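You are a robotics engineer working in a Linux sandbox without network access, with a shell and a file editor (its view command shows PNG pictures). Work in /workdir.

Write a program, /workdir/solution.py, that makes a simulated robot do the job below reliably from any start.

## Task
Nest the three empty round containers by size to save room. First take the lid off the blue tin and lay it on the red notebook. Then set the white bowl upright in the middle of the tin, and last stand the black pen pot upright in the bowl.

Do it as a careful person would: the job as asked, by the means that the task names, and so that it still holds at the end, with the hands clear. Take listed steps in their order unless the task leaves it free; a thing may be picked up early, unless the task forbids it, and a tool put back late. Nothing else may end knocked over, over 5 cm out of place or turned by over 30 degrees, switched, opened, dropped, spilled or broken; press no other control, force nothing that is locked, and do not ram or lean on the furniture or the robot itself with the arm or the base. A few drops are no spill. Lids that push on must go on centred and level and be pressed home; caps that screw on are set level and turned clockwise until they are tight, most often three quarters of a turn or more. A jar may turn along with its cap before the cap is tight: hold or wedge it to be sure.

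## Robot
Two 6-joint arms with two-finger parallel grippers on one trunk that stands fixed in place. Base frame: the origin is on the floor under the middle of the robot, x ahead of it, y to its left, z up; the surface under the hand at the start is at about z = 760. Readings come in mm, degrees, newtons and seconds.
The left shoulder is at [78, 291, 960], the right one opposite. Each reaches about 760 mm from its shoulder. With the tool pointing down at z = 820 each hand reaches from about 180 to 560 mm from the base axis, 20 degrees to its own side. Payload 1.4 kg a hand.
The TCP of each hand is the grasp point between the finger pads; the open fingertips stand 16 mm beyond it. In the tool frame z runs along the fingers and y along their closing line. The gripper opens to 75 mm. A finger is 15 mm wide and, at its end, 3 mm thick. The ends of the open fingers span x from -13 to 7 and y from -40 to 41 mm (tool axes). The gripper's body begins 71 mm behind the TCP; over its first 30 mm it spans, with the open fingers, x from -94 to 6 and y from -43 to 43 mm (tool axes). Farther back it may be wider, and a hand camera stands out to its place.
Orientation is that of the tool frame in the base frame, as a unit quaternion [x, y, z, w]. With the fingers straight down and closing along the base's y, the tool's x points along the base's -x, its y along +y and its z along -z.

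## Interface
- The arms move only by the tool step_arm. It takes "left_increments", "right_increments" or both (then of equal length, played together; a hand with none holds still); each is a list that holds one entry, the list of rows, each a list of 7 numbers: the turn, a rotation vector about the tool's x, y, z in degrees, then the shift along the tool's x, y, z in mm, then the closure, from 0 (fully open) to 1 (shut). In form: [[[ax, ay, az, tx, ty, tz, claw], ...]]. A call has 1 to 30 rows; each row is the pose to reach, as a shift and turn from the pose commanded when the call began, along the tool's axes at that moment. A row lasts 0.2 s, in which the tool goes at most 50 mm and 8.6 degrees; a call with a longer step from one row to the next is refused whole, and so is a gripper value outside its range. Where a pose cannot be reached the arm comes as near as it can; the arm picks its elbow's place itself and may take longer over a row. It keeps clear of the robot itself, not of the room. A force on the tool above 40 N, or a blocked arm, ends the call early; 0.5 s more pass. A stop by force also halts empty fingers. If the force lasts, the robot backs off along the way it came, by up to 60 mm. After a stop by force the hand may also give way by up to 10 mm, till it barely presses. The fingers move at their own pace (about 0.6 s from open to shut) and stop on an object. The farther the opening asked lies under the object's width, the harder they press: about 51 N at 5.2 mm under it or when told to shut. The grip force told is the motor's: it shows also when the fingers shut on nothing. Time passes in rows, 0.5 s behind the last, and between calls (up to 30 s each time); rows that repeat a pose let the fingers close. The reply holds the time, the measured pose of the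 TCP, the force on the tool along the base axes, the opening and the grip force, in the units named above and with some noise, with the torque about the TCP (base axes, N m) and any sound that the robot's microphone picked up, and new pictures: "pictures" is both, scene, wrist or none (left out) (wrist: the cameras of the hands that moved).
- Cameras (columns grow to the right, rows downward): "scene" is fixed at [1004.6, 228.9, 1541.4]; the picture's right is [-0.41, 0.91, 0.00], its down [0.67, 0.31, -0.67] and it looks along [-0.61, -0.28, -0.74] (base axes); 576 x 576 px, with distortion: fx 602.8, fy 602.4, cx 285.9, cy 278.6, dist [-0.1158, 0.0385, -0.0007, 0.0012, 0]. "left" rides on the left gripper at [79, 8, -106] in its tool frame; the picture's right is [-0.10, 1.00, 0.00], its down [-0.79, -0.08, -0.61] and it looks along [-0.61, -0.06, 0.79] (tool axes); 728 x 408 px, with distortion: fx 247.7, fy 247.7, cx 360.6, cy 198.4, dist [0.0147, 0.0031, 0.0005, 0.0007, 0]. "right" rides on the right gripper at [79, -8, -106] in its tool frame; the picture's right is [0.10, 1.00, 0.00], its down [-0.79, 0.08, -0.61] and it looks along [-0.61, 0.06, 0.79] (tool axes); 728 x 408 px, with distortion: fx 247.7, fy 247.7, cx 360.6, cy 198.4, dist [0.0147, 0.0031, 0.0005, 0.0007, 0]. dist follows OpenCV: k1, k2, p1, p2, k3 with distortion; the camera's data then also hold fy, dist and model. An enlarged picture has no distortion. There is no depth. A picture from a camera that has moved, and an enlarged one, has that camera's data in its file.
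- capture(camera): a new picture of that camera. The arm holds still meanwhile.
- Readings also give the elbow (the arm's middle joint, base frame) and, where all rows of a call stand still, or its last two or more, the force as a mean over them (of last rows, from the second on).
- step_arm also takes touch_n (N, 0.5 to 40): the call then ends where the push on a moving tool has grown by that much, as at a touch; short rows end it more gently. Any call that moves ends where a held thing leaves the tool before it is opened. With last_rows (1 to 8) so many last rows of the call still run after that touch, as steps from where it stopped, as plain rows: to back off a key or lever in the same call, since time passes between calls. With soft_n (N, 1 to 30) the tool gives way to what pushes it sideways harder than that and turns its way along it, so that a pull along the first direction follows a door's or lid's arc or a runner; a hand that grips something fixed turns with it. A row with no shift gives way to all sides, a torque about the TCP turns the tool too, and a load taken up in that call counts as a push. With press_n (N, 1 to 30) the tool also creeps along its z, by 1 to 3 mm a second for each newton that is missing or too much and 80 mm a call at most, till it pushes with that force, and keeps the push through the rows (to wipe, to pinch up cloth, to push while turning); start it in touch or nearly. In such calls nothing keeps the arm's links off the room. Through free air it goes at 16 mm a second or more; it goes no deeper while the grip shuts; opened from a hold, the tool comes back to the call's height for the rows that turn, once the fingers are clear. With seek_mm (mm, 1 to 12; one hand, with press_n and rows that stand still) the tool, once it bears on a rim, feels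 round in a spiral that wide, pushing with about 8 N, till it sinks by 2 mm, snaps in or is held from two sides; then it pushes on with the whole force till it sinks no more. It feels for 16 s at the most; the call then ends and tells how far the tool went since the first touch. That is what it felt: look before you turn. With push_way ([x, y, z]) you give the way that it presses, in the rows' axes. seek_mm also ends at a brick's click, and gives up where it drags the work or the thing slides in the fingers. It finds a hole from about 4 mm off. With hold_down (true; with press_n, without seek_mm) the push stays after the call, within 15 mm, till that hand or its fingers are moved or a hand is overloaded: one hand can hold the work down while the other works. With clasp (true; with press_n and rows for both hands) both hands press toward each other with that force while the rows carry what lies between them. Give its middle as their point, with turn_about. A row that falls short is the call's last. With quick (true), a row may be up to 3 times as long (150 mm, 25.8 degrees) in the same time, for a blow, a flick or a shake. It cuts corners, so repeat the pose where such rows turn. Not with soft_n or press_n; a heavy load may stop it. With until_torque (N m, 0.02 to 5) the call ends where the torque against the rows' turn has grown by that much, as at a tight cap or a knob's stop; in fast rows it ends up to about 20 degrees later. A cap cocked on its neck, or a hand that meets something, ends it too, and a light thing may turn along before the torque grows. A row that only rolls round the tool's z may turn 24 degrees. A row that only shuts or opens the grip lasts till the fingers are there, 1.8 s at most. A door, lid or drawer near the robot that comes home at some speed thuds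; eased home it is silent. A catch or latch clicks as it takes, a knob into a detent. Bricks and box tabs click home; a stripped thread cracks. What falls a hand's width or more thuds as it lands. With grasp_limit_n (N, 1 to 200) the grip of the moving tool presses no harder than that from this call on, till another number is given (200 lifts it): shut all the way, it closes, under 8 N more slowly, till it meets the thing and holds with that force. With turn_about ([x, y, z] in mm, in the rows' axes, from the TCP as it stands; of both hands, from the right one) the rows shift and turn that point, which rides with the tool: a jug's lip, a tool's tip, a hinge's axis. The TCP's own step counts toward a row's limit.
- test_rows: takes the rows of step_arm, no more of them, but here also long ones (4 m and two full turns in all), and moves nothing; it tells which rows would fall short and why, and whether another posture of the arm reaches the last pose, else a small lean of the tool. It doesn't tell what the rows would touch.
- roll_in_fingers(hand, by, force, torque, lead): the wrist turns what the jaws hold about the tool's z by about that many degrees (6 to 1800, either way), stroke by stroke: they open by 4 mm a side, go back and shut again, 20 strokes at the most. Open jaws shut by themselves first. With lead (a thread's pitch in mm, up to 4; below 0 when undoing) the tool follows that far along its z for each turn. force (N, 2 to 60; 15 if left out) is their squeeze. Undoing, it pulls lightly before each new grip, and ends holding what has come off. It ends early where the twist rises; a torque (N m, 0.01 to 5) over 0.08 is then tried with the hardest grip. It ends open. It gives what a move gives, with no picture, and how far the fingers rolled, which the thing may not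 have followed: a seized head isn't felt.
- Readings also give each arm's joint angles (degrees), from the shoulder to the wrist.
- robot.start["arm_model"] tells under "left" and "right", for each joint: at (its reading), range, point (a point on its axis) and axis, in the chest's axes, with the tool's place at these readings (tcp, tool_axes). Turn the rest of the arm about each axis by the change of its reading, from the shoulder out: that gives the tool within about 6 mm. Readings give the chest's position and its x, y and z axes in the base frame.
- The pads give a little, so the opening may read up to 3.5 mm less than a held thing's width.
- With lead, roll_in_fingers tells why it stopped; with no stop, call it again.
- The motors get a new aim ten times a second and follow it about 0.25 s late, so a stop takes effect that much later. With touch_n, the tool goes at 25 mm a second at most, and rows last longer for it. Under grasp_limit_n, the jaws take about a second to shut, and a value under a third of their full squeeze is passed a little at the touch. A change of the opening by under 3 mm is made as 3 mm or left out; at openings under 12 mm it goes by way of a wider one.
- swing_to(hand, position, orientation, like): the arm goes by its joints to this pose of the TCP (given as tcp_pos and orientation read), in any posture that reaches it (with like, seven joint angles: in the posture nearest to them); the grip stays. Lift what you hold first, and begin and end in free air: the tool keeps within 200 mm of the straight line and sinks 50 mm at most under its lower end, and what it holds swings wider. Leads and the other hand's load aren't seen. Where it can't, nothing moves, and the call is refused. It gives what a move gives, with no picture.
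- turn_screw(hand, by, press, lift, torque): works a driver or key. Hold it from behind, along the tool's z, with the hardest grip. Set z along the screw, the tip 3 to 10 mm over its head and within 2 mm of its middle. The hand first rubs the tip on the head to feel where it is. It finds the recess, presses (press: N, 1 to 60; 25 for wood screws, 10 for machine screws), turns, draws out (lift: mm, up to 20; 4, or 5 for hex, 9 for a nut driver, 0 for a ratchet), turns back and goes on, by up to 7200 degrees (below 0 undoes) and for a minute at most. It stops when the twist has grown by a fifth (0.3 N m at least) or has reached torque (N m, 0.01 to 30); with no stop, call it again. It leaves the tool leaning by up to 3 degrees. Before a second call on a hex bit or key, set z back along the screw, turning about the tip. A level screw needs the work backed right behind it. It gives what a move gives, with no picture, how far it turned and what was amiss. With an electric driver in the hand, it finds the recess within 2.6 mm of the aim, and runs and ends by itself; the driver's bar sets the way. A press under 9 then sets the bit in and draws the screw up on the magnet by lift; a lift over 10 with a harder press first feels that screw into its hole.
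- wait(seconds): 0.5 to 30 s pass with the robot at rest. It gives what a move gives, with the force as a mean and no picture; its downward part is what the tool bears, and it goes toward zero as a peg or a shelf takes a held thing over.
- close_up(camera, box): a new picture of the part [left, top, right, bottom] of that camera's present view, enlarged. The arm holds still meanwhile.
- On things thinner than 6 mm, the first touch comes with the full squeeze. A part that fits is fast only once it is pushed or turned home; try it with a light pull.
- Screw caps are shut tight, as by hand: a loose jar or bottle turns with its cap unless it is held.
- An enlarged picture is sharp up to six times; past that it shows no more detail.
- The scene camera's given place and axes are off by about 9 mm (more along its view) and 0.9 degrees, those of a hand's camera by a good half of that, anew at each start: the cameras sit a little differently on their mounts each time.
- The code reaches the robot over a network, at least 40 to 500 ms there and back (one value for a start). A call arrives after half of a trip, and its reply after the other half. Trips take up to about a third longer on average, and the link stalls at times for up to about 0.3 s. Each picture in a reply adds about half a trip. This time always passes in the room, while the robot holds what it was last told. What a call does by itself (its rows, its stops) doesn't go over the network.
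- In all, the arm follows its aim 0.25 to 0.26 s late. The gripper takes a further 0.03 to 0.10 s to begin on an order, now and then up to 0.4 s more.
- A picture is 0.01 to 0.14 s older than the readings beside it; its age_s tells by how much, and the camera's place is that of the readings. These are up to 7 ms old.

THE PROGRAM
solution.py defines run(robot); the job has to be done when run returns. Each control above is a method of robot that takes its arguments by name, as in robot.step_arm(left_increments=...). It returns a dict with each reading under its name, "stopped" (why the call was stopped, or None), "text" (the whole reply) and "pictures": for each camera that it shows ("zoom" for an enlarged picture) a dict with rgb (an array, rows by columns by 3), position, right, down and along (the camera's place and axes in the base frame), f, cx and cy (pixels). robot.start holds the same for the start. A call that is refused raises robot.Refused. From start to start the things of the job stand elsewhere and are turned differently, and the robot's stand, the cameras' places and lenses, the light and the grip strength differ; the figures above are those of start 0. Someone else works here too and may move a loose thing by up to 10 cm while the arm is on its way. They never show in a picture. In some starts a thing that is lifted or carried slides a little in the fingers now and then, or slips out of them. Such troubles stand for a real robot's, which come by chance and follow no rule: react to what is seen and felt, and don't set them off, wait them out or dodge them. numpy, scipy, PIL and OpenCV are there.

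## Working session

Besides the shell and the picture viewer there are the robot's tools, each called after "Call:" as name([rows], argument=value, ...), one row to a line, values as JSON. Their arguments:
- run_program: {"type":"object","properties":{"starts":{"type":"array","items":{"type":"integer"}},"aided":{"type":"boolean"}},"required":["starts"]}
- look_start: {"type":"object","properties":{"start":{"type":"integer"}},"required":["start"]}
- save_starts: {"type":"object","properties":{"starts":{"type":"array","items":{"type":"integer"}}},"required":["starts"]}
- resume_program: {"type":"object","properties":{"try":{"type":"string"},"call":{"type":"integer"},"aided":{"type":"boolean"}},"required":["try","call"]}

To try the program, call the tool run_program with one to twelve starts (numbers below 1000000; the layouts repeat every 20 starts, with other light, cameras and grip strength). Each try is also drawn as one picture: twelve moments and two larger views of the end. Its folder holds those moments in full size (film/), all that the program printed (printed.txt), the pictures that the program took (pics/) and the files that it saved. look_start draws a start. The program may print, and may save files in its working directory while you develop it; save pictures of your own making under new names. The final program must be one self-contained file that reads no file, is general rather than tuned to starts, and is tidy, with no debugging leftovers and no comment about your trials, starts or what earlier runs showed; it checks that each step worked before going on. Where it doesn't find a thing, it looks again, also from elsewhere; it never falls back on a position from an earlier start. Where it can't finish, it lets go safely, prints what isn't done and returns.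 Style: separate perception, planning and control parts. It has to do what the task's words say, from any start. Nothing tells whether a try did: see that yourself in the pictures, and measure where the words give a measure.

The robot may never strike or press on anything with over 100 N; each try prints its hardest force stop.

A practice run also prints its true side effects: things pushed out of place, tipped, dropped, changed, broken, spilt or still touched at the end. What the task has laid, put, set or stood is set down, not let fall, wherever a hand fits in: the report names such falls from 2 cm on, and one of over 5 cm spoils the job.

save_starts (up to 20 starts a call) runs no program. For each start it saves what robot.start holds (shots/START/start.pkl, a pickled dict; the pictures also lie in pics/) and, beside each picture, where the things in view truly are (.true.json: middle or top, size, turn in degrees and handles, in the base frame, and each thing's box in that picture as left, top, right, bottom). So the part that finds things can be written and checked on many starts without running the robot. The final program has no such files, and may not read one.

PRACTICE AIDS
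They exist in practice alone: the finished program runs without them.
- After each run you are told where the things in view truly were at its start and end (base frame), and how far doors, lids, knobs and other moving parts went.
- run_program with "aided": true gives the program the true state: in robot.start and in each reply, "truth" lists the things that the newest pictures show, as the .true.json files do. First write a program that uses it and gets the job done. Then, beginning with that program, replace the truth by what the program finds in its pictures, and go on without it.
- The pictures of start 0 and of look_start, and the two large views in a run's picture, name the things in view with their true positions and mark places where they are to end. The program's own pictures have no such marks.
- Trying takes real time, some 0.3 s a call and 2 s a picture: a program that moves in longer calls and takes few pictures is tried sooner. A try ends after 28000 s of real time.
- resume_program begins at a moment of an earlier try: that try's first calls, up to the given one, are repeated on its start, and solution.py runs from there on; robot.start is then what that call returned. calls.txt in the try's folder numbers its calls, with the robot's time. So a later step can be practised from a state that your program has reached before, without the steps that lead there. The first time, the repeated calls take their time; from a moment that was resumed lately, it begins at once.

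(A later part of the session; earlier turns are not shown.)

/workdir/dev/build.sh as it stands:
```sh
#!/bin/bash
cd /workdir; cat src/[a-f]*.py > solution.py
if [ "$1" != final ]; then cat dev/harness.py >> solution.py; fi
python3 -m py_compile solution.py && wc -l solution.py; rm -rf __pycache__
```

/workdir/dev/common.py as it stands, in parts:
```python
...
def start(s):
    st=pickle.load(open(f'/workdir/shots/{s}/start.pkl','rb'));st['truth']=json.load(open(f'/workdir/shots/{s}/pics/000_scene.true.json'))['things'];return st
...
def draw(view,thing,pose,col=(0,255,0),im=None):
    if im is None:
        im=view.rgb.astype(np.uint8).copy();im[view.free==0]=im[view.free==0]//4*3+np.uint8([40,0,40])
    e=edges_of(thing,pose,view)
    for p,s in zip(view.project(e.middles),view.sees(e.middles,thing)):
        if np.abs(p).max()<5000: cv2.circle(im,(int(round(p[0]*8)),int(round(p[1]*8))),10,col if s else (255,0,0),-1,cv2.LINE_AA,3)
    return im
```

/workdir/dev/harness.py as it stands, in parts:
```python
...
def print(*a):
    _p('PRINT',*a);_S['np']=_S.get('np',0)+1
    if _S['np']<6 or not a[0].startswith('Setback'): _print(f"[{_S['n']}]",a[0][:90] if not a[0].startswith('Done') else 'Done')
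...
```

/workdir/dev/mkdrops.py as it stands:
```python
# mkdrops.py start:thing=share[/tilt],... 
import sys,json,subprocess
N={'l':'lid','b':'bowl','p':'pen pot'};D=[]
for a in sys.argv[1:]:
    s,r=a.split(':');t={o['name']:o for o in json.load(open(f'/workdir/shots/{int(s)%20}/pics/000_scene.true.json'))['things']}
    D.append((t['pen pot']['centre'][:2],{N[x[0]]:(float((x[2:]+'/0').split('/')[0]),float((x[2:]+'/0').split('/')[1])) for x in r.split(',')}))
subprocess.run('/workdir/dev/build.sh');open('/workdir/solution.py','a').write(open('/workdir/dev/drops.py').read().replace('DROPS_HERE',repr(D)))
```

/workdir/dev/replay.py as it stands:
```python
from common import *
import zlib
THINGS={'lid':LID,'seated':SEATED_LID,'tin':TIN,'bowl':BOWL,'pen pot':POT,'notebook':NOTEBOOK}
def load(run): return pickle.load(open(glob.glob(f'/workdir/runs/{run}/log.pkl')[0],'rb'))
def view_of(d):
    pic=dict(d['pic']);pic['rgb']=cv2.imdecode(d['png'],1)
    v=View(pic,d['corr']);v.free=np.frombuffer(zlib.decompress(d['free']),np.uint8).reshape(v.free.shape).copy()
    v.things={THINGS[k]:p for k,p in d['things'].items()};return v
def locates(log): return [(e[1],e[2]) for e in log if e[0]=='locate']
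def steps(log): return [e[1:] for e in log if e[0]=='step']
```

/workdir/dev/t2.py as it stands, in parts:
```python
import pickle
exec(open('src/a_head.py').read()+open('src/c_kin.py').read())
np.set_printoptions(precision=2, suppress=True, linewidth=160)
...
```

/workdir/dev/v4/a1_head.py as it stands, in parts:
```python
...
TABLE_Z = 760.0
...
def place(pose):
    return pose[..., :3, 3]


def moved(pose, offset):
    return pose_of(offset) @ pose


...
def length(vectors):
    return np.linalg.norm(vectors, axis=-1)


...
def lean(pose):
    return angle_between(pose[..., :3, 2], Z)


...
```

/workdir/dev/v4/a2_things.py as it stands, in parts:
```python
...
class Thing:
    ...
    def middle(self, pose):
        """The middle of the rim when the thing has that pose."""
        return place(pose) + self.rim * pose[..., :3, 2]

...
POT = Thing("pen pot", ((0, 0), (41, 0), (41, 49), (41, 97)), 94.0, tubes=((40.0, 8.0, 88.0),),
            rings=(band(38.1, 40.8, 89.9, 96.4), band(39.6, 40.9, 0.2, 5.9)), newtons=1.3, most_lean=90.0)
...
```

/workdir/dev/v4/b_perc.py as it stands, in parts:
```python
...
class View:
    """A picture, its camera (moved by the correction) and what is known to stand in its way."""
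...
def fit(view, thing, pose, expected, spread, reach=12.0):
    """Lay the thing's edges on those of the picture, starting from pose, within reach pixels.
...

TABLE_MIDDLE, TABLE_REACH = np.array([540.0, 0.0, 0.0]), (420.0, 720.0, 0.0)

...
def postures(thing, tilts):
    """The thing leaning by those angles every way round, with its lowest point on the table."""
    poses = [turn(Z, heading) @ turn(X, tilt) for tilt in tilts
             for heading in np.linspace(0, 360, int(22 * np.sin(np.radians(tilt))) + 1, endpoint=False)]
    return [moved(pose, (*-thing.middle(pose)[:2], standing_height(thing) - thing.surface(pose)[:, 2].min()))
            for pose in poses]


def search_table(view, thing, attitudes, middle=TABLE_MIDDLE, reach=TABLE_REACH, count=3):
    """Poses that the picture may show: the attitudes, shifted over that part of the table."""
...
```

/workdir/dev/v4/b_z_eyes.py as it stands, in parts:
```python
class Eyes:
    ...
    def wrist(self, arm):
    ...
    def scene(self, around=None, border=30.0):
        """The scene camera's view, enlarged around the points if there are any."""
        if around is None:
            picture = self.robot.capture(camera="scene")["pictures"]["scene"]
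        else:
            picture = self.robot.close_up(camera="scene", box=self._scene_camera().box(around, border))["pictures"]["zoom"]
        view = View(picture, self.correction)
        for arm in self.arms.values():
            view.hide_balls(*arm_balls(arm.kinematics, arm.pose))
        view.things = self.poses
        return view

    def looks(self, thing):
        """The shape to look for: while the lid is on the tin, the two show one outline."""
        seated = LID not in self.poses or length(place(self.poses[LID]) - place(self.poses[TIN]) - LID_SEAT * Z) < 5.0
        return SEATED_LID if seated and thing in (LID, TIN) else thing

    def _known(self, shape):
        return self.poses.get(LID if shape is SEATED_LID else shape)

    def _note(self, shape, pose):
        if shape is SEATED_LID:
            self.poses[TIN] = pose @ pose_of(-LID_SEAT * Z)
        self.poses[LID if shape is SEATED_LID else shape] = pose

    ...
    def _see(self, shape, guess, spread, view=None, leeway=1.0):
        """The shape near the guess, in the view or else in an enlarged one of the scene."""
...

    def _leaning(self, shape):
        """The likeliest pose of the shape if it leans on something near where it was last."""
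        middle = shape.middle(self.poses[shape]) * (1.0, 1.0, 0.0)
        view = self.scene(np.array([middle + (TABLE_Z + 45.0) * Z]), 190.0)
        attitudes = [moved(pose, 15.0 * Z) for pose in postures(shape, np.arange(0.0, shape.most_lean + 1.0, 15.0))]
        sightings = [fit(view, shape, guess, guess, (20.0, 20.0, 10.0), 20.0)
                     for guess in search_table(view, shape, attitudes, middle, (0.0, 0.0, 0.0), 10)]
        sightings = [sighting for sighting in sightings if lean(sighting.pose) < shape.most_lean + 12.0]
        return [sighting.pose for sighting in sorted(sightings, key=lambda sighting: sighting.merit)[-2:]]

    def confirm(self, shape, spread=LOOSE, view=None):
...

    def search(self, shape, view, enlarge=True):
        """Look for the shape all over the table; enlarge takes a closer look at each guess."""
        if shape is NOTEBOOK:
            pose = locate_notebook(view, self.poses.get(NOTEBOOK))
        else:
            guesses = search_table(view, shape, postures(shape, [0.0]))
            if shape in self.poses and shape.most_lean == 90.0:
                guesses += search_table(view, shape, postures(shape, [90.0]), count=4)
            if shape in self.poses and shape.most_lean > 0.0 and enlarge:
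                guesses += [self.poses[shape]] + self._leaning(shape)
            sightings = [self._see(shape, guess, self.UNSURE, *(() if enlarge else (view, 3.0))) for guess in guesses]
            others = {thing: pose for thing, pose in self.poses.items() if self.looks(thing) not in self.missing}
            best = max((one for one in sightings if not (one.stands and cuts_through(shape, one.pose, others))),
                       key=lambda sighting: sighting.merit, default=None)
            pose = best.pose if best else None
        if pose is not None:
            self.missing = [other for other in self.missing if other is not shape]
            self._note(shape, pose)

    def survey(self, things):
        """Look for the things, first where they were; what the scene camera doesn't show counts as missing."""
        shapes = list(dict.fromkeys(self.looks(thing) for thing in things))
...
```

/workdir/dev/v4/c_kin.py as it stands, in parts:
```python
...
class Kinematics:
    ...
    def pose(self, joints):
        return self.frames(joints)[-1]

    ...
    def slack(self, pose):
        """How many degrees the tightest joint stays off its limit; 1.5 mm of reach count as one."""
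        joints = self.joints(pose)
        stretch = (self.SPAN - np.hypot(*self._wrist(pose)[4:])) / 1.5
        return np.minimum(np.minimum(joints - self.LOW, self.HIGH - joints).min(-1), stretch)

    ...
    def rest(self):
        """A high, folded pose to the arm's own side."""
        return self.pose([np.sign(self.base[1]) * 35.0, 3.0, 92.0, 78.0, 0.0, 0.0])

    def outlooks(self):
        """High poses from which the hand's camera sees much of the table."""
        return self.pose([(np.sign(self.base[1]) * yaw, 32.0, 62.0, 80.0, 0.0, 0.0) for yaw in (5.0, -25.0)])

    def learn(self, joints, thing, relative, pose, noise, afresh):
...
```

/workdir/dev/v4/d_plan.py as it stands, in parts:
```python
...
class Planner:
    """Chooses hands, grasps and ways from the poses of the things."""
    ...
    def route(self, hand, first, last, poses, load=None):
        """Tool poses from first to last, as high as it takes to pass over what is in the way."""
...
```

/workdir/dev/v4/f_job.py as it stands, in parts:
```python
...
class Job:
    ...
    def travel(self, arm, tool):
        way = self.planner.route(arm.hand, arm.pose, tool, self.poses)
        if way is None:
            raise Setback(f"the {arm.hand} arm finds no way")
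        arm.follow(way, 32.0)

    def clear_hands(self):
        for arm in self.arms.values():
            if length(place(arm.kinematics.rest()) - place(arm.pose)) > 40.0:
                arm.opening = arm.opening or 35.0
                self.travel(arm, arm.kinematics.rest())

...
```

View /workdir/runs/014_start4/pics/121_zoom.png

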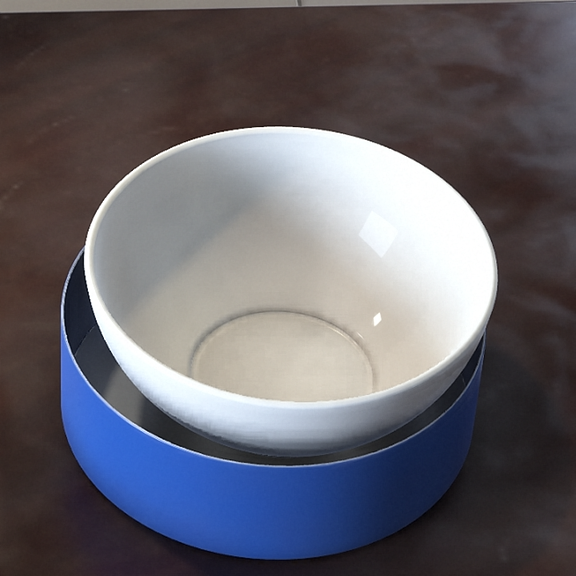

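```bash
cd /workdir && ls runs/014_start4/; sed -n 100,140p runs/014_start4/calls.txt | cut -c1-140; ls runs/014_start4/pics/*.png | xargs -n1 basename | sed -n 40,110p | tr '\n' ' '; ls -la runs/014_start4/pics | head
```

```text
calls.txt
film
film.png
log.pkl
pics
printed.txt
solution.py
trace.txt
100 199.0 s close_up
101 199.9 s close_up
102 200.8 s close_up
103 201.8 s close_up
104 202.8 s close_up
105 203.7 s close_up
106 210.6 s step_arm
107 211.0 s capture
108 214.4 s step_arm
109 214.9 s capture
110 218.6 s step_arm
111 219.1 s capture
112 223.2 s step_arm
113 225.3 s step_arm
114 227.9 s step_arm
115 228.5 s capture
116 229.6 s close_up
117 234.4 s step_arm
118 238.6 s step_arm
119 240.7 s step_arm
120 242.6 s step_arm
121 244.8 s step_arm
122 249.4 s step_arm
123 254.1 s step_arm
124 254.7 s close_up
125 255.6 s close_up
126 256.5 s close_up
127 257.5 s close_up
128 258.6 s capture
129 275.3 s close_up
130 277.6 s close_up
131 278.6 s close_up
132 279.7 s close_up
133 280.7 s close_up
134 281.8 s close_up
135 282.8 s close_up
136 283.9 s close_up
137 284.9 s close_up
138 286.0 s close_up
139 287.0 s close_up
140 288.2 s close_up
069_zoom.png 070_scene.png 072_right.png 073_zoom.png 074_scene.png 076_right.png 077_zoom.png 084_zoom.png 085_zoom.png 086_zoom.png 087_zoom.png 088_scene.png 092_left.png 095_left.png 098_left.png 103_left.png 104_zoom.png 115_zoom.png 116_zoom.png 117_zoom.png 118_zoom.png 119_scene.png 120_zoom.png 121_zoom.png 122_zoom.png 123_zoom.png 124_zoom.png 125_zoom.png 126_zoom.png 129_right.png 131_right.png 133_right.png 138_right.png 139_zoom.png 149_zoom.png 150_zoom.png 151_zoom.png 152_zoom.png 153_scene.png 154_zoom.png 156_zoom.png 157_zoom.png 158_zoom.png 159_zoom.png 160_zoom.png 161_zoom.png 162_zoom.png 163_zoom.png 164_zoom.png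 165_zoom.png 166_zoom.png 167_zoom.png 168_zoom.png 170_zoom.png 171_scene.png 172_zoom.png 174_zoom.png 175_zoom.png 176_zoom.png 177_zoom.png 178_zoom.png 179_zoom.png 180_zoom.png 181_zoom.png 182_zoom.png 183_zoom.png 186_left.png 188_zoom.png 189_zoom.png 191_zoom.png 192_zoom.png total 151680
drwxr-xr-x 2 agent agent  28672 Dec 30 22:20 .
drwxr-xr-x 4 agent agent   4096 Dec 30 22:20 ..
-rw-r--r-- 1 agent agent    273 Jan  1  1970 000_left.json
-rw-r--r-- 1 agent agent 401720 Jan  1  1970 000_left.png
-rw-r--r-- 1 agent agent    275 Jan  1  1970 000_right.json
-rw-r--r-- 1 agent agent 363960 Jan  1  1970 000_right.png
-rw-r--r-- 1 agent agent    273 Jan  1  1970 000_scene.json
-rw-r--r-- 1 agent agent 435717 Jan  1  1970 000_scene.png
-rw-r--r-- 1 agent agent    272 Jan  1  1970 003_scene.json
```

View /workdir/runs/014_start4/pics/154_zoom.png

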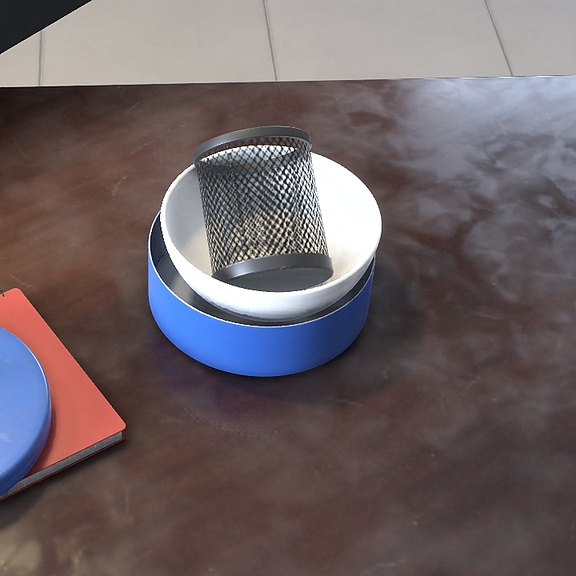

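```bash
cd /workdir/dev && cat > t20.py <<'E'
from replay import *
from PIL import Image
log=locates(load('014_start4'));d=[d for n,d in log if n==127][0]
for name in ('154',):
    pic=json.load(open(f'../runs/014_start4/pics/{name}_zoom.json'));pic['rgb']=np.array(Image.open(f'../runs/014_start4/pics/{name}_zoom.png'))
    view=View(pic,d['corr']);view.things={THINGS[k]:p for k,p in d['things'].items()}
    shape=POT;middle=shape.middle(view.things[POT])*(1,1,0)
    for reach,count,step in (((0,0,0),10,15.),((60,60,0),10,15.),((60,60,0),20,15.),((60,60,0),20,10.)):
        t=time.time()
        att=[moved(p,15*Z) for p in postures(shape,np.arange(0,91,step))]
        gs=search_table(view,shape,att,middle,reach,count);t1=time.time()-t
        ss=[fit(view,shape,g,g,(20.,20.,10.),20.) for g in gs]
        print(reach,count,step,f'{t1:.1f} {time.time()-t:.1f}')
        for i in sorted(range(len(ss)),key=lambda i:ss[i].merit)[::-1][:4]:
            s=ss[i];print('  ',i,place(s.pose),f'{lean(s.pose):.0f} seen {s.seen:.2f} sup {s.support:.2f} sc {s.score:.2f}')
E
python3 t20.py
```

```text
(0, 0, 0) 10 15.0 1.7 2.2
   0 [424.4  -4.2 789.1] 50 seen 0.65 sup 0.55 sc 0.52
   5 [512.3 -61.5 809.6] 82 seen 0.70 sup 0.53 sc 0.42
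   1 [439.1   5.6 828.4] 100 seen 0.78 sup 0.51 sc 0.40
   6 [470.6  -9.7 770.2] 19 seen 0.62 sup 0.46 sc 0.42
(60, 60, 0) 10 15.0 12.8 13.3
   3 [494.  -37.8 786.1] 39 seen 0.84 sup 0.57 sc 0.62
   1 [504.7 -52.8 805.3] 77 seen 0.67 sup 0.65 sc 0.59
   0 [424.4  -4.2 789.1] 50 seen 0.65 sup 0.55 sc 0.52
   2 [439.1   5.6 828.4] 100 seen 0.78 sup 0.51 sc 0.40
(60, 60, 0) 20 15.0 12.8 13.8
   11 [502.5 -47.7 790.5] 49 seen 0.86 sup 0.55 sc 0.64
   3 [494.  -37.8 786.1] 39 seen 0.84 sup 0.57 sc 0.62
   14 [505.4 -48.2 786.7] 46 seen 0.65 sup 0.57 sc 0.64
   1 [504.7 -52.8 805.3] 77 seen 0.67 sup 0.65 sc 0.59
(60, 60, 0) 20 10.0 18.9 19.9
   2 [494.5 -38.6 785.9] 39 seen 0.80 sup 0.57 sc 0.67
   3 [439.1   5.6 828.4] 100 seen 0.78 sup 0.51 sc 0.40
   17 [512.7  -0.4 826.4] 48 seen 0.94 sup 0.50 sc 0.36
   1 [510.4 -58.1 807.9] 83 seen 0.63 sup 0.50 sc 0.43
```

```bash
cd /workdir/dev && cat > t21.py <<'E'
from replay import *
log=locates(load('014_start4'))
seen=set();ims=[]
for n,d in log:
    if d['tag'][1]=='scene' or n in seen or n<127 or n>409: continue
    seen.add(n)
    view=view_of(d);shape=POT;middle=np.array([512.,-48,0])
    t=time.time()
    att=[moved(p,15*Z) for p in postures(shape,np.arange(0,91,15.))]
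    gs=search_table(view,shape,att,middle,(60,60,0),16);t1=time.time()-t
    ss=[fit(view,shape,g,g,(20.,20.,10.),12.) for g in gs]
    print(n,d['tag'],view.origin,f'{t1:.1f} {time.time()-t:.1f}')
    o=sorted(range(len(ss)),key=lambda i:ss[i].merit)[::-1]
    for i in o[:3]:
        s=ss[i];print('  ',i,place(s.pose),f'{lean(s.pose):.0f} seen {s.seen:.2f} sup {s.support:.2f} sc {s.score:.2f}')
    ims.append(draw(view,POT,ss[o[0]].pose) if ss else view.rgb.astype(np.uint8))
    if len(ims)==4: break
cv2.imwrite('/tmp/a.png',np.vstack([np.hstack(ims[:2]),np.hstack(ims[2:4])])[...,::-1])
E
python3 t21.py
```

```text
157 (157, 'left', 'capture') [ 354.2  332.7 1078.7] 7.2 7.7
   12 [506.7 -32.1 806.7] 50 seen 0.35 sup 0.48 sc 0.91
   9 [761.4 -96.9 814.3] 95 seen 1.00 sup 0.26 sc 0.36
   0 [667.6 -35.9 792.4] 20 seen 1.00 sup 0.23 sc 0.35
188 (188, 'left', 'capture') [ 354.9  331.7 1079.4] 7.1 7.6
   11 [782.2  52.1 807.9] 69 seen 1.00 sup 0.34 sc 0.46
   10 [756.3 -91.4 818.2] 95 seen 1.00 sup 0.33 sc 0.41
   0 [506.7 -32.5 808. ] 57 seen 0.41 sup 0.49 sc 0.63
237 (237, 'left', 'capture') [ 355.2  332.4 1078.8] 9.0 9.7
   0 [483.4  14.9 838.7] 55 seen 0.41 sup 0.40 sc 0.78
   13 [785.2  51.3 806.4] 69 seen 1.00 sup 0.34 sc 0.47
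   12 [501.6 -22.4 814.3] 56 seen 0.42 sup 0.49 sc 0.67
268 (268, 'left', 'capture') [ 355.   332.9 1078.9] 8.2 8.7
   0 [481.3  18.2 840.8] 55 seen 0.41 sup 0.49 sc 0.85
   11 [757.3 -94.7 814.8] 94 seen 1.00 sup 0.29 sc 0.40
   13 [708.5  88.  780.1] 10 seen 1.00 sup 0.30 sc 0.39
```

View /tmp/a.png

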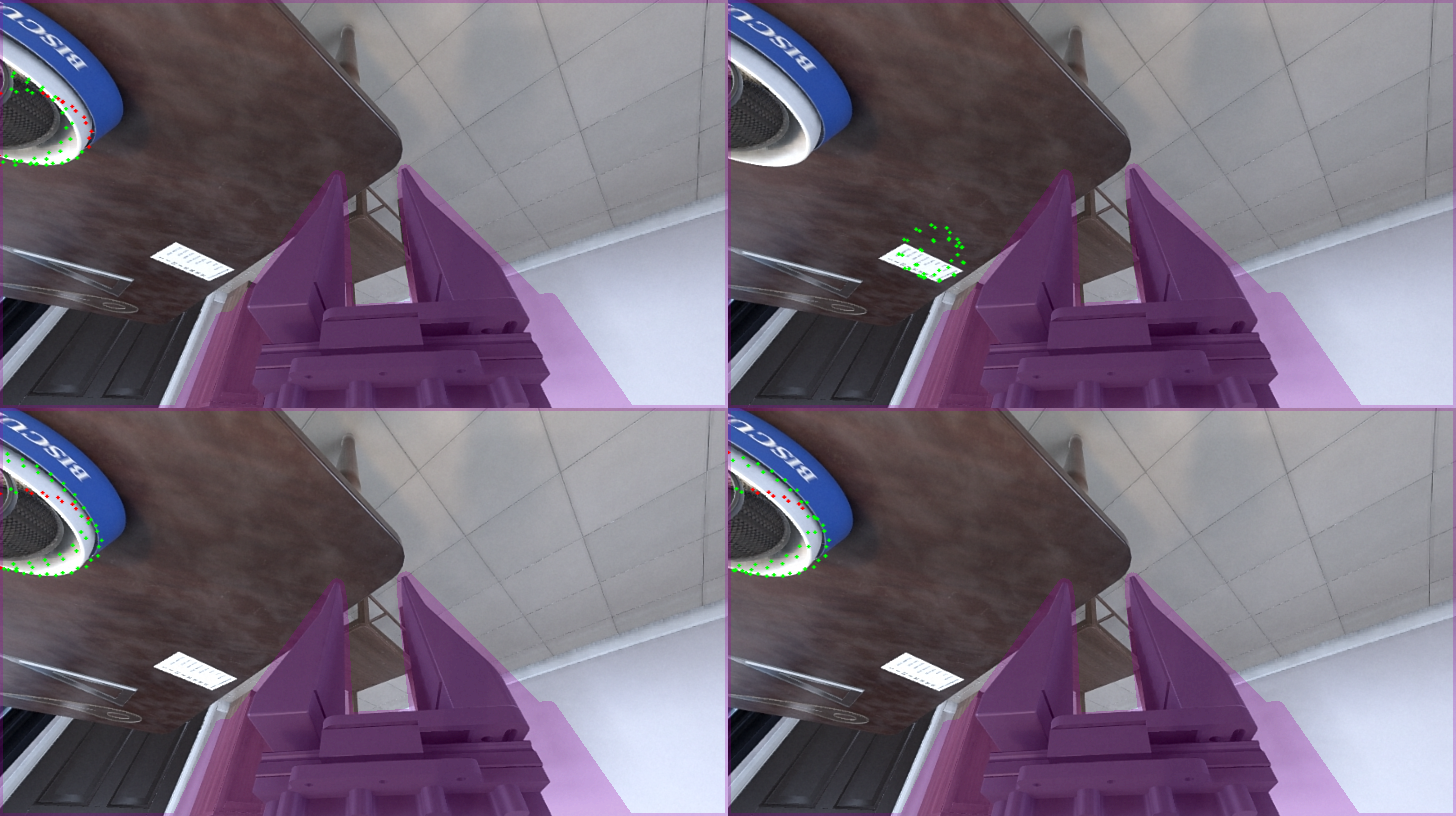

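```bash
cd /workdir && cp -r src dev/v5_before && python3 - <<'E'
import re
def sub(f,a,b):
    s=open(f).read();assert s.count(a)==1,(f,a,s.count(a));open(f,'w').write(s.replace(a,b))
sub('src/c_kin.py','''    def outlooks(self):
        """High poses from which the hand's camera sees much of the table."""
        return self.pose([(np.sign(self.base[1]) * yaw, 32.0, 62.0, 80.0, 0.0, 0.0) for yaw in (5.0, -25.0)])
''','''    def outlooks(self, point):
        """High poses from which the hand's camera sees that part of the table, past either side of the fingers."""
        x, y, _ = point - self.base
        yaw, shoulder = np.degrees(np.arctan2(y, x)), np.interp(np.hypot(x, y), (270.0, 520.0), (0.0, 42.0))
        return self.pose([(yaw + aside, shoulder, 94.0 - shoulder, 84.0, 0.0, 0.0) for aside in (-12.0, 12.0)])
''')
sub('src/b_perc.py','TABLE_MIDDLE, TABLE_REACH = np.array([540.0, 0.0, 0.0]), (420.0, 720.0, 0.0)','TABLE_MIDDLE, TABLE_REACH = np.array([520.0, 0.0, 0.0]), (360.0, 720.0, 0.0)')
sub('src/b_z_eyes.py','''    def _leaning(self, shape):
        """The likeliest pose of the shape if it leans on something near where it was last."""
        middle = shape.middle(self.poses[shape]) * (1.0, 1.0, 0.0)
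        view = self.scene(np.array([middle + (TABLE_Z + 45.0) * Z]), 190.0)
        attitudes = [moved(pose, 15.0 * Z) for pose in postures(shape, np.arange(0.0, shape.most_lean + 1.0, 15.0))]
        sightings = [fit(view, shape, guess, guess, (20.0, 20.0, 10.0), 20.0)
                     for guess in search_table(view, shape, attitudes, middle, (0.0, 0.0, 0.0), 10)]
        sightings = [sighting for sighting in sightings if lean(sighting.pose) < shape.most_lean + 12.0]
        return [sighting.pose for sighting in sorted(sightings, key=lambda sighting: sighting.merit)[-2:]]
''','''    def _leaning(self, shape, view=None):
        """The likeliest poses of the shape if it leans on something near where it was last."""
        middle = self.whereabouts(shape)
        view = view or self.scene(np.array([middle + (TABLE_Z + 45.0) * Z]), 190.0)
        attitudes = [moved(pose, 15.0 * Z) for pose in postures(shape, np.arange(0.0, shape.most_lean + 1.0, 15.0))]
        sightings = [fit(view, shape, guess, guess, (20.0, 20.0, 10.0), 20.0)
                     for guess in search_table(view, shape, attitudes, middle, (60.0, 60.0, 0.0), 20)]
        sightings = [sighting for sighting in sightings if lean(sighting.pose) < shape.most_lean + 12.0]
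        return [sighting.pose for sighting in sorted(sightings, key=lambda sighting: sighting.merit)[-3:]]

    def whereabouts(self, shape):
        """The point on the floor under the place where the shape is likeliest to be."""
        return TABLE_MIDDLE if self._known(shape) is None else place(self._known(shape)) * (1.0, 1.0, 0.0)

    def doubtful(self):
        """The shapes that are missing, and those that lean: one view tells that poorly."""
        return self.missing + [thing for thing, pose in self.poses.items()
                               if lean(pose) > 10.0 and self.looks(thing) not in self.missing]
''')
sub('src/b_z_eyes.py','''    def search(self, shape, view, enlarge=True):
        """Look for the shape all over the table; enlarge takes a closer look at each guess."""
''','''    def search(self, shape, view, enlarge=True):
        """Whether the shape is found anywhere on the table; enlarge has the scene camera look closer at each guess."""
''')
sub('src/b_z_eyes.py','''            guesses = search_table(view, shape, postures(shape, [0.0]))
            if shape in self.poses and shape.most_lean == 90.0:
                guesses += search_table(view, shape, postures(shape, [90.0]), count=4)
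            if shape in self.poses and shape.most_lean > 0.0 and enlarge:
                guesses += [self.poses[shape]] + self._leaning(shape)
            sightings = [self._see(shape, guess, self.UNSURE, *(() if enlarge else (view, 3.0))) for guess in guesses]
''','''            guesses, close_view = search_table(view, shape, postures(shape, [0.0])), None if enlarge else view
            if shape in self.poses and shape.most_lean == 90.0 and enlarge:
                guesses += search_table(view, shape, postures(shape, [90.0]), count=4)
            if shape in self.poses and shape.most_lean > 0.0:
                guesses += [self.poses[shape]] + self._leaning(shape, close_view)
            sightings = [self._see(shape, guess, self.UNSURE, close_view, 1.0 if enlarge else 3.0) for guess in guesses]
''')
sub('src/b_z_eyes.py','''            self._note(shape, pose)

    def survey''','''            self._note(shape, pose)
        return pose is not None

    def survey''')
sub('src/f_job.py','''        for arm in self.arms.values():
            for outlook in arm.kinematics.outlooks():
                if self.eyes.missing:
                    self.travel(arm, outlook)
                    view = self.eyes.wrist(arm)
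                    for shape in self.eyes.missing:
                        self.eyes.search(shape, view, enlarge=False)
            self.clear_hands()
        self.ground += [place(pose) for pose in self.poses.values()]
''','''        for shape in self.eyes.doubtful():
            point = self.eyes.whereabouts(shape)
            for arm in sorted(self.arms.values(), key=lambda arm: length(arm.kinematics.base - point)):
                found = any(self.look_from(arm, outlook, shape) for outlook in arm.kinematics.outlooks(point))
                self.clear_hands()
                if found:
                    break
        self.ground += [place(pose) for pose in self.poses.values()]

    def look_from(self, arm, outlook, shape):
        """Whether the hand's camera finds the shape from there."""
        self.travel(arm, outlook)
        return self.eyes.search(shape, self.eyes.wrist(arm), enlarge=False)
''')
E
cd dev && cat > t22.py <<'E'
from common import *
st=start(4);pl=Planner(st)
for hand,k in pl.arms.items():
    for p in ([250,-100,0],[300,-340,0],[470,-34,0],[670,-180,0],[520,0,0],[300,300,0],[750,100,0]):
        o=k.outlooks(np.array(p,float))
        print(hand,p,place(o).round().tolist(),k.slack(o),[pl.route(hand,k.rest(),x,{}) is not None for x in o])
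E
python3 t22.py; cd ..; python3 - <<'E'
import json
for s in range(20):
    t={o['name']:o for o in json.load(open(f'/workdir/shots/{s}/pics/000_scene.true.json'))['things']}
    print(s,[(n,t[n]['centre'][:2]) for n in ('notions tin','button bowl','pen pot','notebook') if n in t])
E
```

```text
left [250, -100, 0] [[144.0, -51.0, 992.0], [279.0, 13.0, 992.0]] [3. 3.] [False, True]
left [300, -340, 0] [[121.0, -105.0, 957.0], [280.0, -45.0, 957.0]] [3. 3.] [False, True]
left [470, -34, 0] [[317.0, -19.0, 957.0], [424.0, 113.0, 957.0]] [3. 3.] [True, True]
left [670, -180, 0] [[322.0, -15.0, 957.0], [428.0, 119.0, 957.0]] [3. 3.] [True, True]
left [520, 0, 0] [[349.0, 10.0, 957.0], [442.0, 152.0, 957.0]] [3. 3.] [True, True]
left [300, 300, 0] [[288.0, 252.0, 1025.0], [288.0, 348.0, 1025.0]] [3. 3.] [True, True]
left [750, 100, 0] [[421.0, 107.0, 957.0], [469.0, 270.0, 957.0]] [3. 3.] [True, True]
right [250, -100, 0] [[256.0, -166.0, 1025.0], [184.0, -98.0, 1025.0]] [3. 3.] [True, True]
right [300, -340, 0] [[277.0, -385.0, 1025.0], [293.0, -290.0, 1025.0]] [3. 3.] [True, True]
right [470, -34, 0] [[425.0, -160.0, 973.0], [337.0, -24.0, 973.0]] [3. 3.] [True, True]
right [670, -180, 0] [[470.0, -306.0, 957.0], [437.0, -139.0, 957.0]] [3. 3.] [True, True]
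right [520, 0, 0] [[442.0, -152.0, 957.0], [349.0, -10.0, 957.0]] [3. 3.] [True, True]
right [300, 300, 0] [[288.0, 40.0, 957.0], [130.0, 104.0, 957.0]] [3. 3.] [True, False]
right [750, 100, 0] [[449.0, -173.0, 957.0], [364.0, -25.0, 957.0]] [3. 3.] [True, True]Traceback (most recent call last):
  File "<stdin>", line 4, in <module>
KeyError: 'centre'
```

```bash
cd /workdir && python3 - <<'E'
def sub(f,a,b):
    s=open(f).read();assert s.count(a)==1,(f,a,s.count(a));open(f,'w').write(s.replace(a,b))
sub('src/c_kin.py','94.0 - shoulder, 84.0,','94.0 - shoulder, 82.0,')
sub('src/f_job.py','''        """Whether the hand's camera finds the shape from there."""
        self.travel(arm, outlook)
''','''        """Whether the hand gets there and its camera finds the shape."""
        if self.planner.route(arm.hand, arm.pose, outlook, self.poses) is None:
            return False
        self.travel(arm, outlook)
''')
E
python3 - <<'E'
import json
for s in range(20):
    t={o['name']:o for o in json.load(open(f'/workdir/shots/{s}/pics/000_scene.true.json'))['things']}
    print(s,[(n,t[n].get('centre',t[n].get('top'))[:2]) for n in ('notions tin','button bowl','pen pot','notebook') if n in t])
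E
```

```text
0 [('notions tin', [476.0, -37.0]), ('button bowl', [635.0, 177.0]), ('pen pot', [745.0, -80.0]), ('notebook', [269.0, -152.0])]
1 [('notions tin', [513.0, -90.0]), ('button bowl', [423.0, 229.0]), ('pen pot', [700.0, 4.0]), ('notebook', [364.0, -330.0])]
2 [('notions tin', [511.0, -73.0]), ('button bowl', [733.0, 98.0]), ('pen pot', [721.0, -136.0]), ('notebook', [329.0, -288.0])]
3 [('notions tin', [405.0, -108.0]), ('button bowl', [588.0, 145.0]), ('pen pot', [669.0, -199.0]), ('notebook', [287.0, -335.0])]
4 [('notions tin', [476.0, -37.0]), ('button bowl', [686.0, 182.0]), ('pen pot', [674.0, -183.0]), ('notebook', [395.0, -277.0])]
5 [('notions tin', [405.0, -108.0]), ('button bowl', [542.0, 150.0]), ('pen pot', [640.0, -100.0]), ('notebook', [289.0, -308.0])]
6 [('notions tin', [476.0, -37.0]), ('button bowl', [639.0, 214.0]), ('pen pot', [721.0, -110.0]), ('notebook', [282.0, -337.0])]
7 [('notions tin', [476.0, -108.0]), ('button bowl', [687.0, -11.0]), ('pen pot', [718.0, -257.0]), ('notebook', [318.0, -326.0])]
8 [('notions tin', [440.0, -73.0]), ('button bowl', [618.0, 126.0]), ('pen pot', [606.0, -155.0]), ('notebook', [283.0, -310.0])]
9 [('notions tin', [513.0, -190.0]), ('button bowl', [435.0, 63.0]), ('pen pot', [667.0, 64.0]), ('notebook', [552.0, -488.0])]
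10 [('notions tin', [405.0, -108.0]), ('button bowl', [549.0, 185.0]), ('pen pot', [640.0, -122.0]), ('notebook', [262.0, -398.0])]
11 [('notions tin', [440.0, -73.0]), ('button bowl', [571.0, 210.0]), ('pen pot', [697.0, -190.0]), ('notebook', [351.0, -252.0])]
12 [('notions tin', [440.0, -73.0]), ('button bowl', [609.0, 15.0]), ('pen pot', [726.0, -187.0]), ('notebook', [295.0, -292.0])]
13 [('notions tin', [476.0, -108.0]), ('button bowl', [680.0, 22.0]), ('pen pot', [624.0, -188.0]), ('notebook', [362.0, -324.0])]
14 [('notions tin', [440.0, -73.0]), ('button bowl', [518.0, 214.0]), ('pen pot', [614.0, -226.0]), ('notebook', [363.0, -311.0])]
15 [('notions tin', [440.0, -73.0]), ('button bowl', [516.0, 198.0]), ('pen pot', [649.0, -220.0]), ('notebook', [313.0, -356.0])]
16 [('notions tin', [440.0, -143.0]), ('button bowl', [691.0, 6.0]), ('pen pot', [573.0, -291.0]), ('notebook', [278.0, -322.0])]
17 [('notions tin', [440.0, -73.0]), ('button bowl', [704.0, 57.0]), ('pen pot', [626.0, -208.0]), ('notebook', [365.0, -298.0])]
18 [('notions tin', [476.0, -108.0]), ('button bowl', [670.0, 43.0]), ('pen pot', [769.0, -188.0]), ('notebook', [297.0, -355.0])]
19 [('notions tin', [413.0, 260.0]), ('button bowl', [393.0, 489.0]), ('pen pot', [615.0, 468.0]), ('notebook', [378.0, -85.0])]
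```

```bash
cd /workdir && grep "^_DROPS" runs/014_start4/solution.py; grep -h "DROP" runs/014_start*/trace.txt | grep -v PRINT; python3 dev/mkdrops.py 4:p=0.7 8:p=0.5/20 6:p=0.3/70 1:b=0.62,p=0.62 13:l=0.25,b=0.55 && grep "^_DROPS" solution.py
```

```text
_DROPS=[([700.0, 4.0], {'lid': (0.3, 0.0), 'bowl': (0.75, 0.0), 'pen pot': (0.7, 0.0)}), ([674.0, -183.0], {'lid': (0.6, 0.0), 'bowl': (0.9, 0.0), 'pen pot': (0.85, 0.0)}), ([721.0, -110.0], {'lid': (0.1, 0.0), 'bowl': (0.55, 0.0), 'pen pot': (0.3, 45.0)}), ([606.0, -155.0], {'lid': (0.85, 0.0), 'bowl': (1.0, 0.0), 'pen pot': (1.0, 0.0)})]
[23 38s] DROP lid [ 474.3 -163.8  845.9]
[110 172s] DROP bowl [513.9 -13.8 842.7]
[193 318s] DROP pen pot [581.2 -62.5 864. ]
[23 47s] DROP lid [ 428.1 -174.3  844. ]
[88 173s] DROP bowl [499.2  -8.9 841.3]
[118 239s] DROP pen pot [509.2 -50.1 866. ]
[24 45s] DROP lid [453.4 -70.6 843.3]
[168 329s] DROP pen pot [ 625.3 -150.3  848.5]
[25 50s] DROP lid [ 322.  -280.4  810.7]
[90 164s] DROP bowl [451.6 -73.6 844.7]
[145 279s] DROP pen pot [455.6 -76.1 866.2]
1565 solution.py
_DROPS=[([674.0, -183.0], {'pen pot': (0.7, 0.0)}), ([606.0, -155.0], {'pen pot': (0.5, 20.0)}), ([721.0, -110.0], {'pen pot': (0.3, 70.0)}), ([700.0, 4.0], {'bowl': (0.62, 0.0), 'pen pot': (0.62, 0.0)}), ([624.0, -188.0], {'lid': (0.25, 0.0), 'bowl': (0.55, 0.0)})]
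```

```bash
cd /workdir && python3 dev/mkdrops.py 4:p=0.85 8:p=0.5/20 6:p=0.35/65 1:b=0.58 13:l=0.2,b=0.5 && grep "^_DROPS" solution.py
```

```text
1565 solution.py
_DROPS=[([674.0, -183.0], {'pen pot': (0.85, 0.0)}), ([606.0, -155.0], {'pen pot': (0.5, 20.0)}), ([721.0, -110.0], {'pen pot': (0.35, 65.0)}), ([700.0, 4.0], {'bowl': (0.58, 0.0)}), ([624.0, -188.0], {'lid': (0.2, 0.0), 'bowl': (0.5, 0.0)})]
```

Call:
run_program(starts=[4,8,6,1,13], aided=true)

```text
start 4: the program ran to its end; ended at 400 s after 160 calls; force stops 0; side effects: none; picture: runs/015_start4/film.png
truly, at the start (base frame, mm): notions tin middle [476.0, -37.0, 785.0], turned -135.0 degrees; notebook middle [395.0, -277.0, 767.0], turned -15.0 degrees; button bowl middle [686.0, 182.0, 794.0], turned -158.0 degrees; pen pot middle [674.0, -183.0, 809.0], turned 138.0 degrees; button bowl top [686.0, 182.0, 768.0], turned -158.0 degrees; clear ruler middle [321.0, -596.0, 762.0], turned 121.0 degrees; lid middle [476.0, -37.0, 813.0], turned -135.0 degrees; pattern paper middle [393.0, -646.0, 760.0], its own corners [[226.0, -368.0, 762.0], [199.0, -902.0, 761.0], [557.0, -923.0, 768.0], [582.0, -389.0, 764.0]], 100% lying open
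truly, at the end (base frame, mm): notions tin middle [475.0, -37.0, 785.0], turned -135.0 degrees; notebook middle [395.0, -277.0, 766.0], turned -15.0 degrees; button bowl middle [473.0, -35.0, 801.0], turned -172.0 degrees; pen pot middle [473.0, -35.0, 830.0], turned -135.0 degrees; button bowl top [473.0, -35.0, 775.0], turned -172.0 degrees; clear ruler middle [321.0, -596.0, 762.0], turned 121.0 degrees; lid middle [400.0, -279.0, 790.0], turned -150.0 degrees; pattern paper middle [393.0, -646.0, 760.0], its own corners [[226.0, -368.0, 762.0], [199.0, -902.0, 761.0], [557.0, -923.0, 768.0], [582.0, -389.0, 764.0]], 100% lying open
[100] Setback: test drop.
[100] Setback: the pen pot is no longer in the hand.
[160] Done
calls 160 clock 394.8 real 488

start 8: the program ran to its end; ended at 1643 s after 564 calls; force stops 0; side effects: none; picture: runs/015_start8/film.png
truly, at the start (base frame, mm): notions tin middle [440.0, -73.0, 785.0], turned -135.0 degrees; notebook middle [283.0, -310.0, 767.0], turned -39.0 degrees; button bowl middle [618.0, 126.0, 794.0], turned -13.0 degrees; pen pot middle [606.0, -155.0, 809.0], turned -69.0 degrees; button bowl top [618.0, 126.0, 768.0], turned -13.0 degrees; lid middle [440.0, -73.0, 813.0], turned -135.0 degrees
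truly, at the end (base frame, mm): notions tin middle [440.0, -73.0, 785.0], turned -135.0 degrees; notebook middle [283.0, -310.0, 766.0], turned -39.0 degrees; button bowl middle [440.0, -71.0, 801.0], turned -33.0 degrees; pen pot middle [440.0, -71.0, 830.0], turned -3.0 degrees; button bowl top [440.0, -71.0, 775.0], turned -33.0 degrees; lid middle [288.0, -307.0, 790.0], turned 157.0 degrees; clear ruler middle [286.0, -632.0, 762.0], turned 121.0 degrees; pattern paper middle [358.0, -681.0, 760.0], its own corners [[191.0, -404.0, 762.0], [164.0, -938.0, 761.0], [522.0, -958.0, 768.0], [546.0, -424.0, 764.0]], 100% lying open
[100] Setback: test drop.
[100] Setback: the pen pot is no longer in the hand.
[127] Setback: the pen pot is not where it was.
[154] Setback: the pen pot is not where it was.
[181] Setback: the pen pot is not where it was.
calls 564 clock 1639.2 real 2285

start 6: the program ran to its end; ended at 393 s after 186 calls; force stops 0; side effects: none; picture: runs/015_start6/film.png
truly, at the start (base frame, mm): notions tin middle [476.0, -37.0, 785.0], turned -135.0 degrees; notebook middle [282.0, -337.0, 767.0], turned -122.0 degrees; button bowl middle [639.0, 214.0, 794.0], turned -135.0 degrees; pen pot middle [721.0, -110.0, 809.0], turned -29.0 degrees; button bowl top [639.0, 214.0, 768.0], turned -135.0 degrees; lid middle [476.0, -37.0, 813.0], turned -135.0 degrees
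truly, at the end (base frame, mm): notions tin middle [475.0, -37.0, 785.0], turned -135.0 degrees; notebook middle [282.0, -337.0, 766.0], turned -122.0 degrees; button bowl middle [476.0, -36.0, 801.0], turned -160.0 degrees; pen pot middle [476.0, -36.0, 830.0], turned -60.0 degrees; button bowl top [476.0, -36.0, 775.0], turned -160.0 degrees; lid middle [288.0, -339.0, 790.0], turned 150.0 degrees; clear ruler middle [321.0, -596.0, 762.0], turned 121.0 degrees; pattern paper middle [393.0, -646.0, 760.0], its own corners [[226.0, -368.0, 760.0], [199.0, -902.0, 761.0], [557.0, -923.0, 768.0], [582.0, -389.0, 764.0]], 100% lying open
[59] Setback: the bowl is not where it was.
[133] Setback: the right arm stopped: stopped in row 6 (right hand): the held thing left the too
[133] Setback: the pen pot is no longer in the hand.
[186] Done
calls 186 clock 389.2 real 510

start 1: the program ran to its end; ended at 287 s after 162 calls; force stops 0; side effects: none; picture: runs/015_start1/film.png
truly, at the start (base frame, mm): notions tin middle [513.0, -90.0, 785.0], turned -90.0 degrees; notebook middle [364.0, -330.0, 766.0], turned -32.0 degrees; button bowl middle [423.0, 229.0, 794.0], turned 8.0 degrees; pen pot middle [700.0, 4.0, 809.0], turned -5.0 degrees; button bowl top [423.0, 229.0, 768.0], turned 8.0 degrees; lid middle [513.0, -90.0, 813.0], turned -90.0 degrees
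truly, at the end (base frame, mm): notions tin middle [512.0, -90.0, 785.0], turned -90.0 degrees; notebook middle [364.0, -330.0, 766.0], turned -32.0 degrees; button bowl middle [513.0, -91.0, 801.0], turned -36.0 degrees; pen pot middle [513.0, -91.0, 830.0], turned -18.0 degrees; button bowl top [513.0, -91.0, 775.0], turned -36.0 degrees; lid middle [369.0, -331.0, 790.0], turned -120.0 degrees
[66] Setback: test drop.
[66] Setback: the bowl is no longer in the hand.
[118] Setback: the left arm stopped: it fell short.
[162] Done
calls 162 clock 284.6 real 359

start 13: the program ran to its end; ended at 320 s after 282 calls; force stops 0; side effects: notions tin was dropped, not set down; picture: runs/015_start13/film.png
truly, at the start (base frame, mm): notions tin middle [476.0, -108.0, 785.0], turned -135.0 degrees; notebook middle [362.0, -324.0, 767.0], turned 16.0 degrees; button bowl middle [680.0, 22.0, 794.0], turned -107.0 degrees; pen pot middle [624.0, -188.0, 809.0], turned -97.0 degrees; button bowl top [680.0, 22.0, 768.0], turned -107.0 degrees; lid middle [476.0, -108.0, 813.0], turned -135.0 degrees
truly, at the end (base frame, mm): notions tin middle [412.0, -107.0, 785.0], turned -175.0 degrees; notebook middle [362.0, -324.0, 766.0], turned 16.0 degrees; button bowl middle [586.0, -33.0, 794.0], turned -110.0 degrees; pen pot middle [624.0, -188.0, 809.0], turned -97.0 degrees; button bowl top [586.0, -33.0, 768.0], turned -110.0 degrees; lid middle [366.0, -320.0, 790.0], turned -157.0 degrees; clear ruler middle [321.0, -667.0, 762.0], turned 121.0 degrees; pattern paper middle [393.0, -717.0, 760.0], its own corners [[226.0, -439.0, 762.0], [199.0, -973.0, 761.0], [557.0, -994.0, 768.0], [582.0, -460.0, 764.0]], 100% lying open
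[27] Setback: test drop.
[27] Setback: the lid is no longer in the hand.
[95] Setback: test drop.
[95] Setback: the bowl is no longer in the hand.
[131] Setback: the tin is not where it was.
[282] Not done: the bowl is not in its place at the tin.
[282] Not done: the pen pot is not in its place at the bowl.
calls 282 clock 311.3 real 576
```

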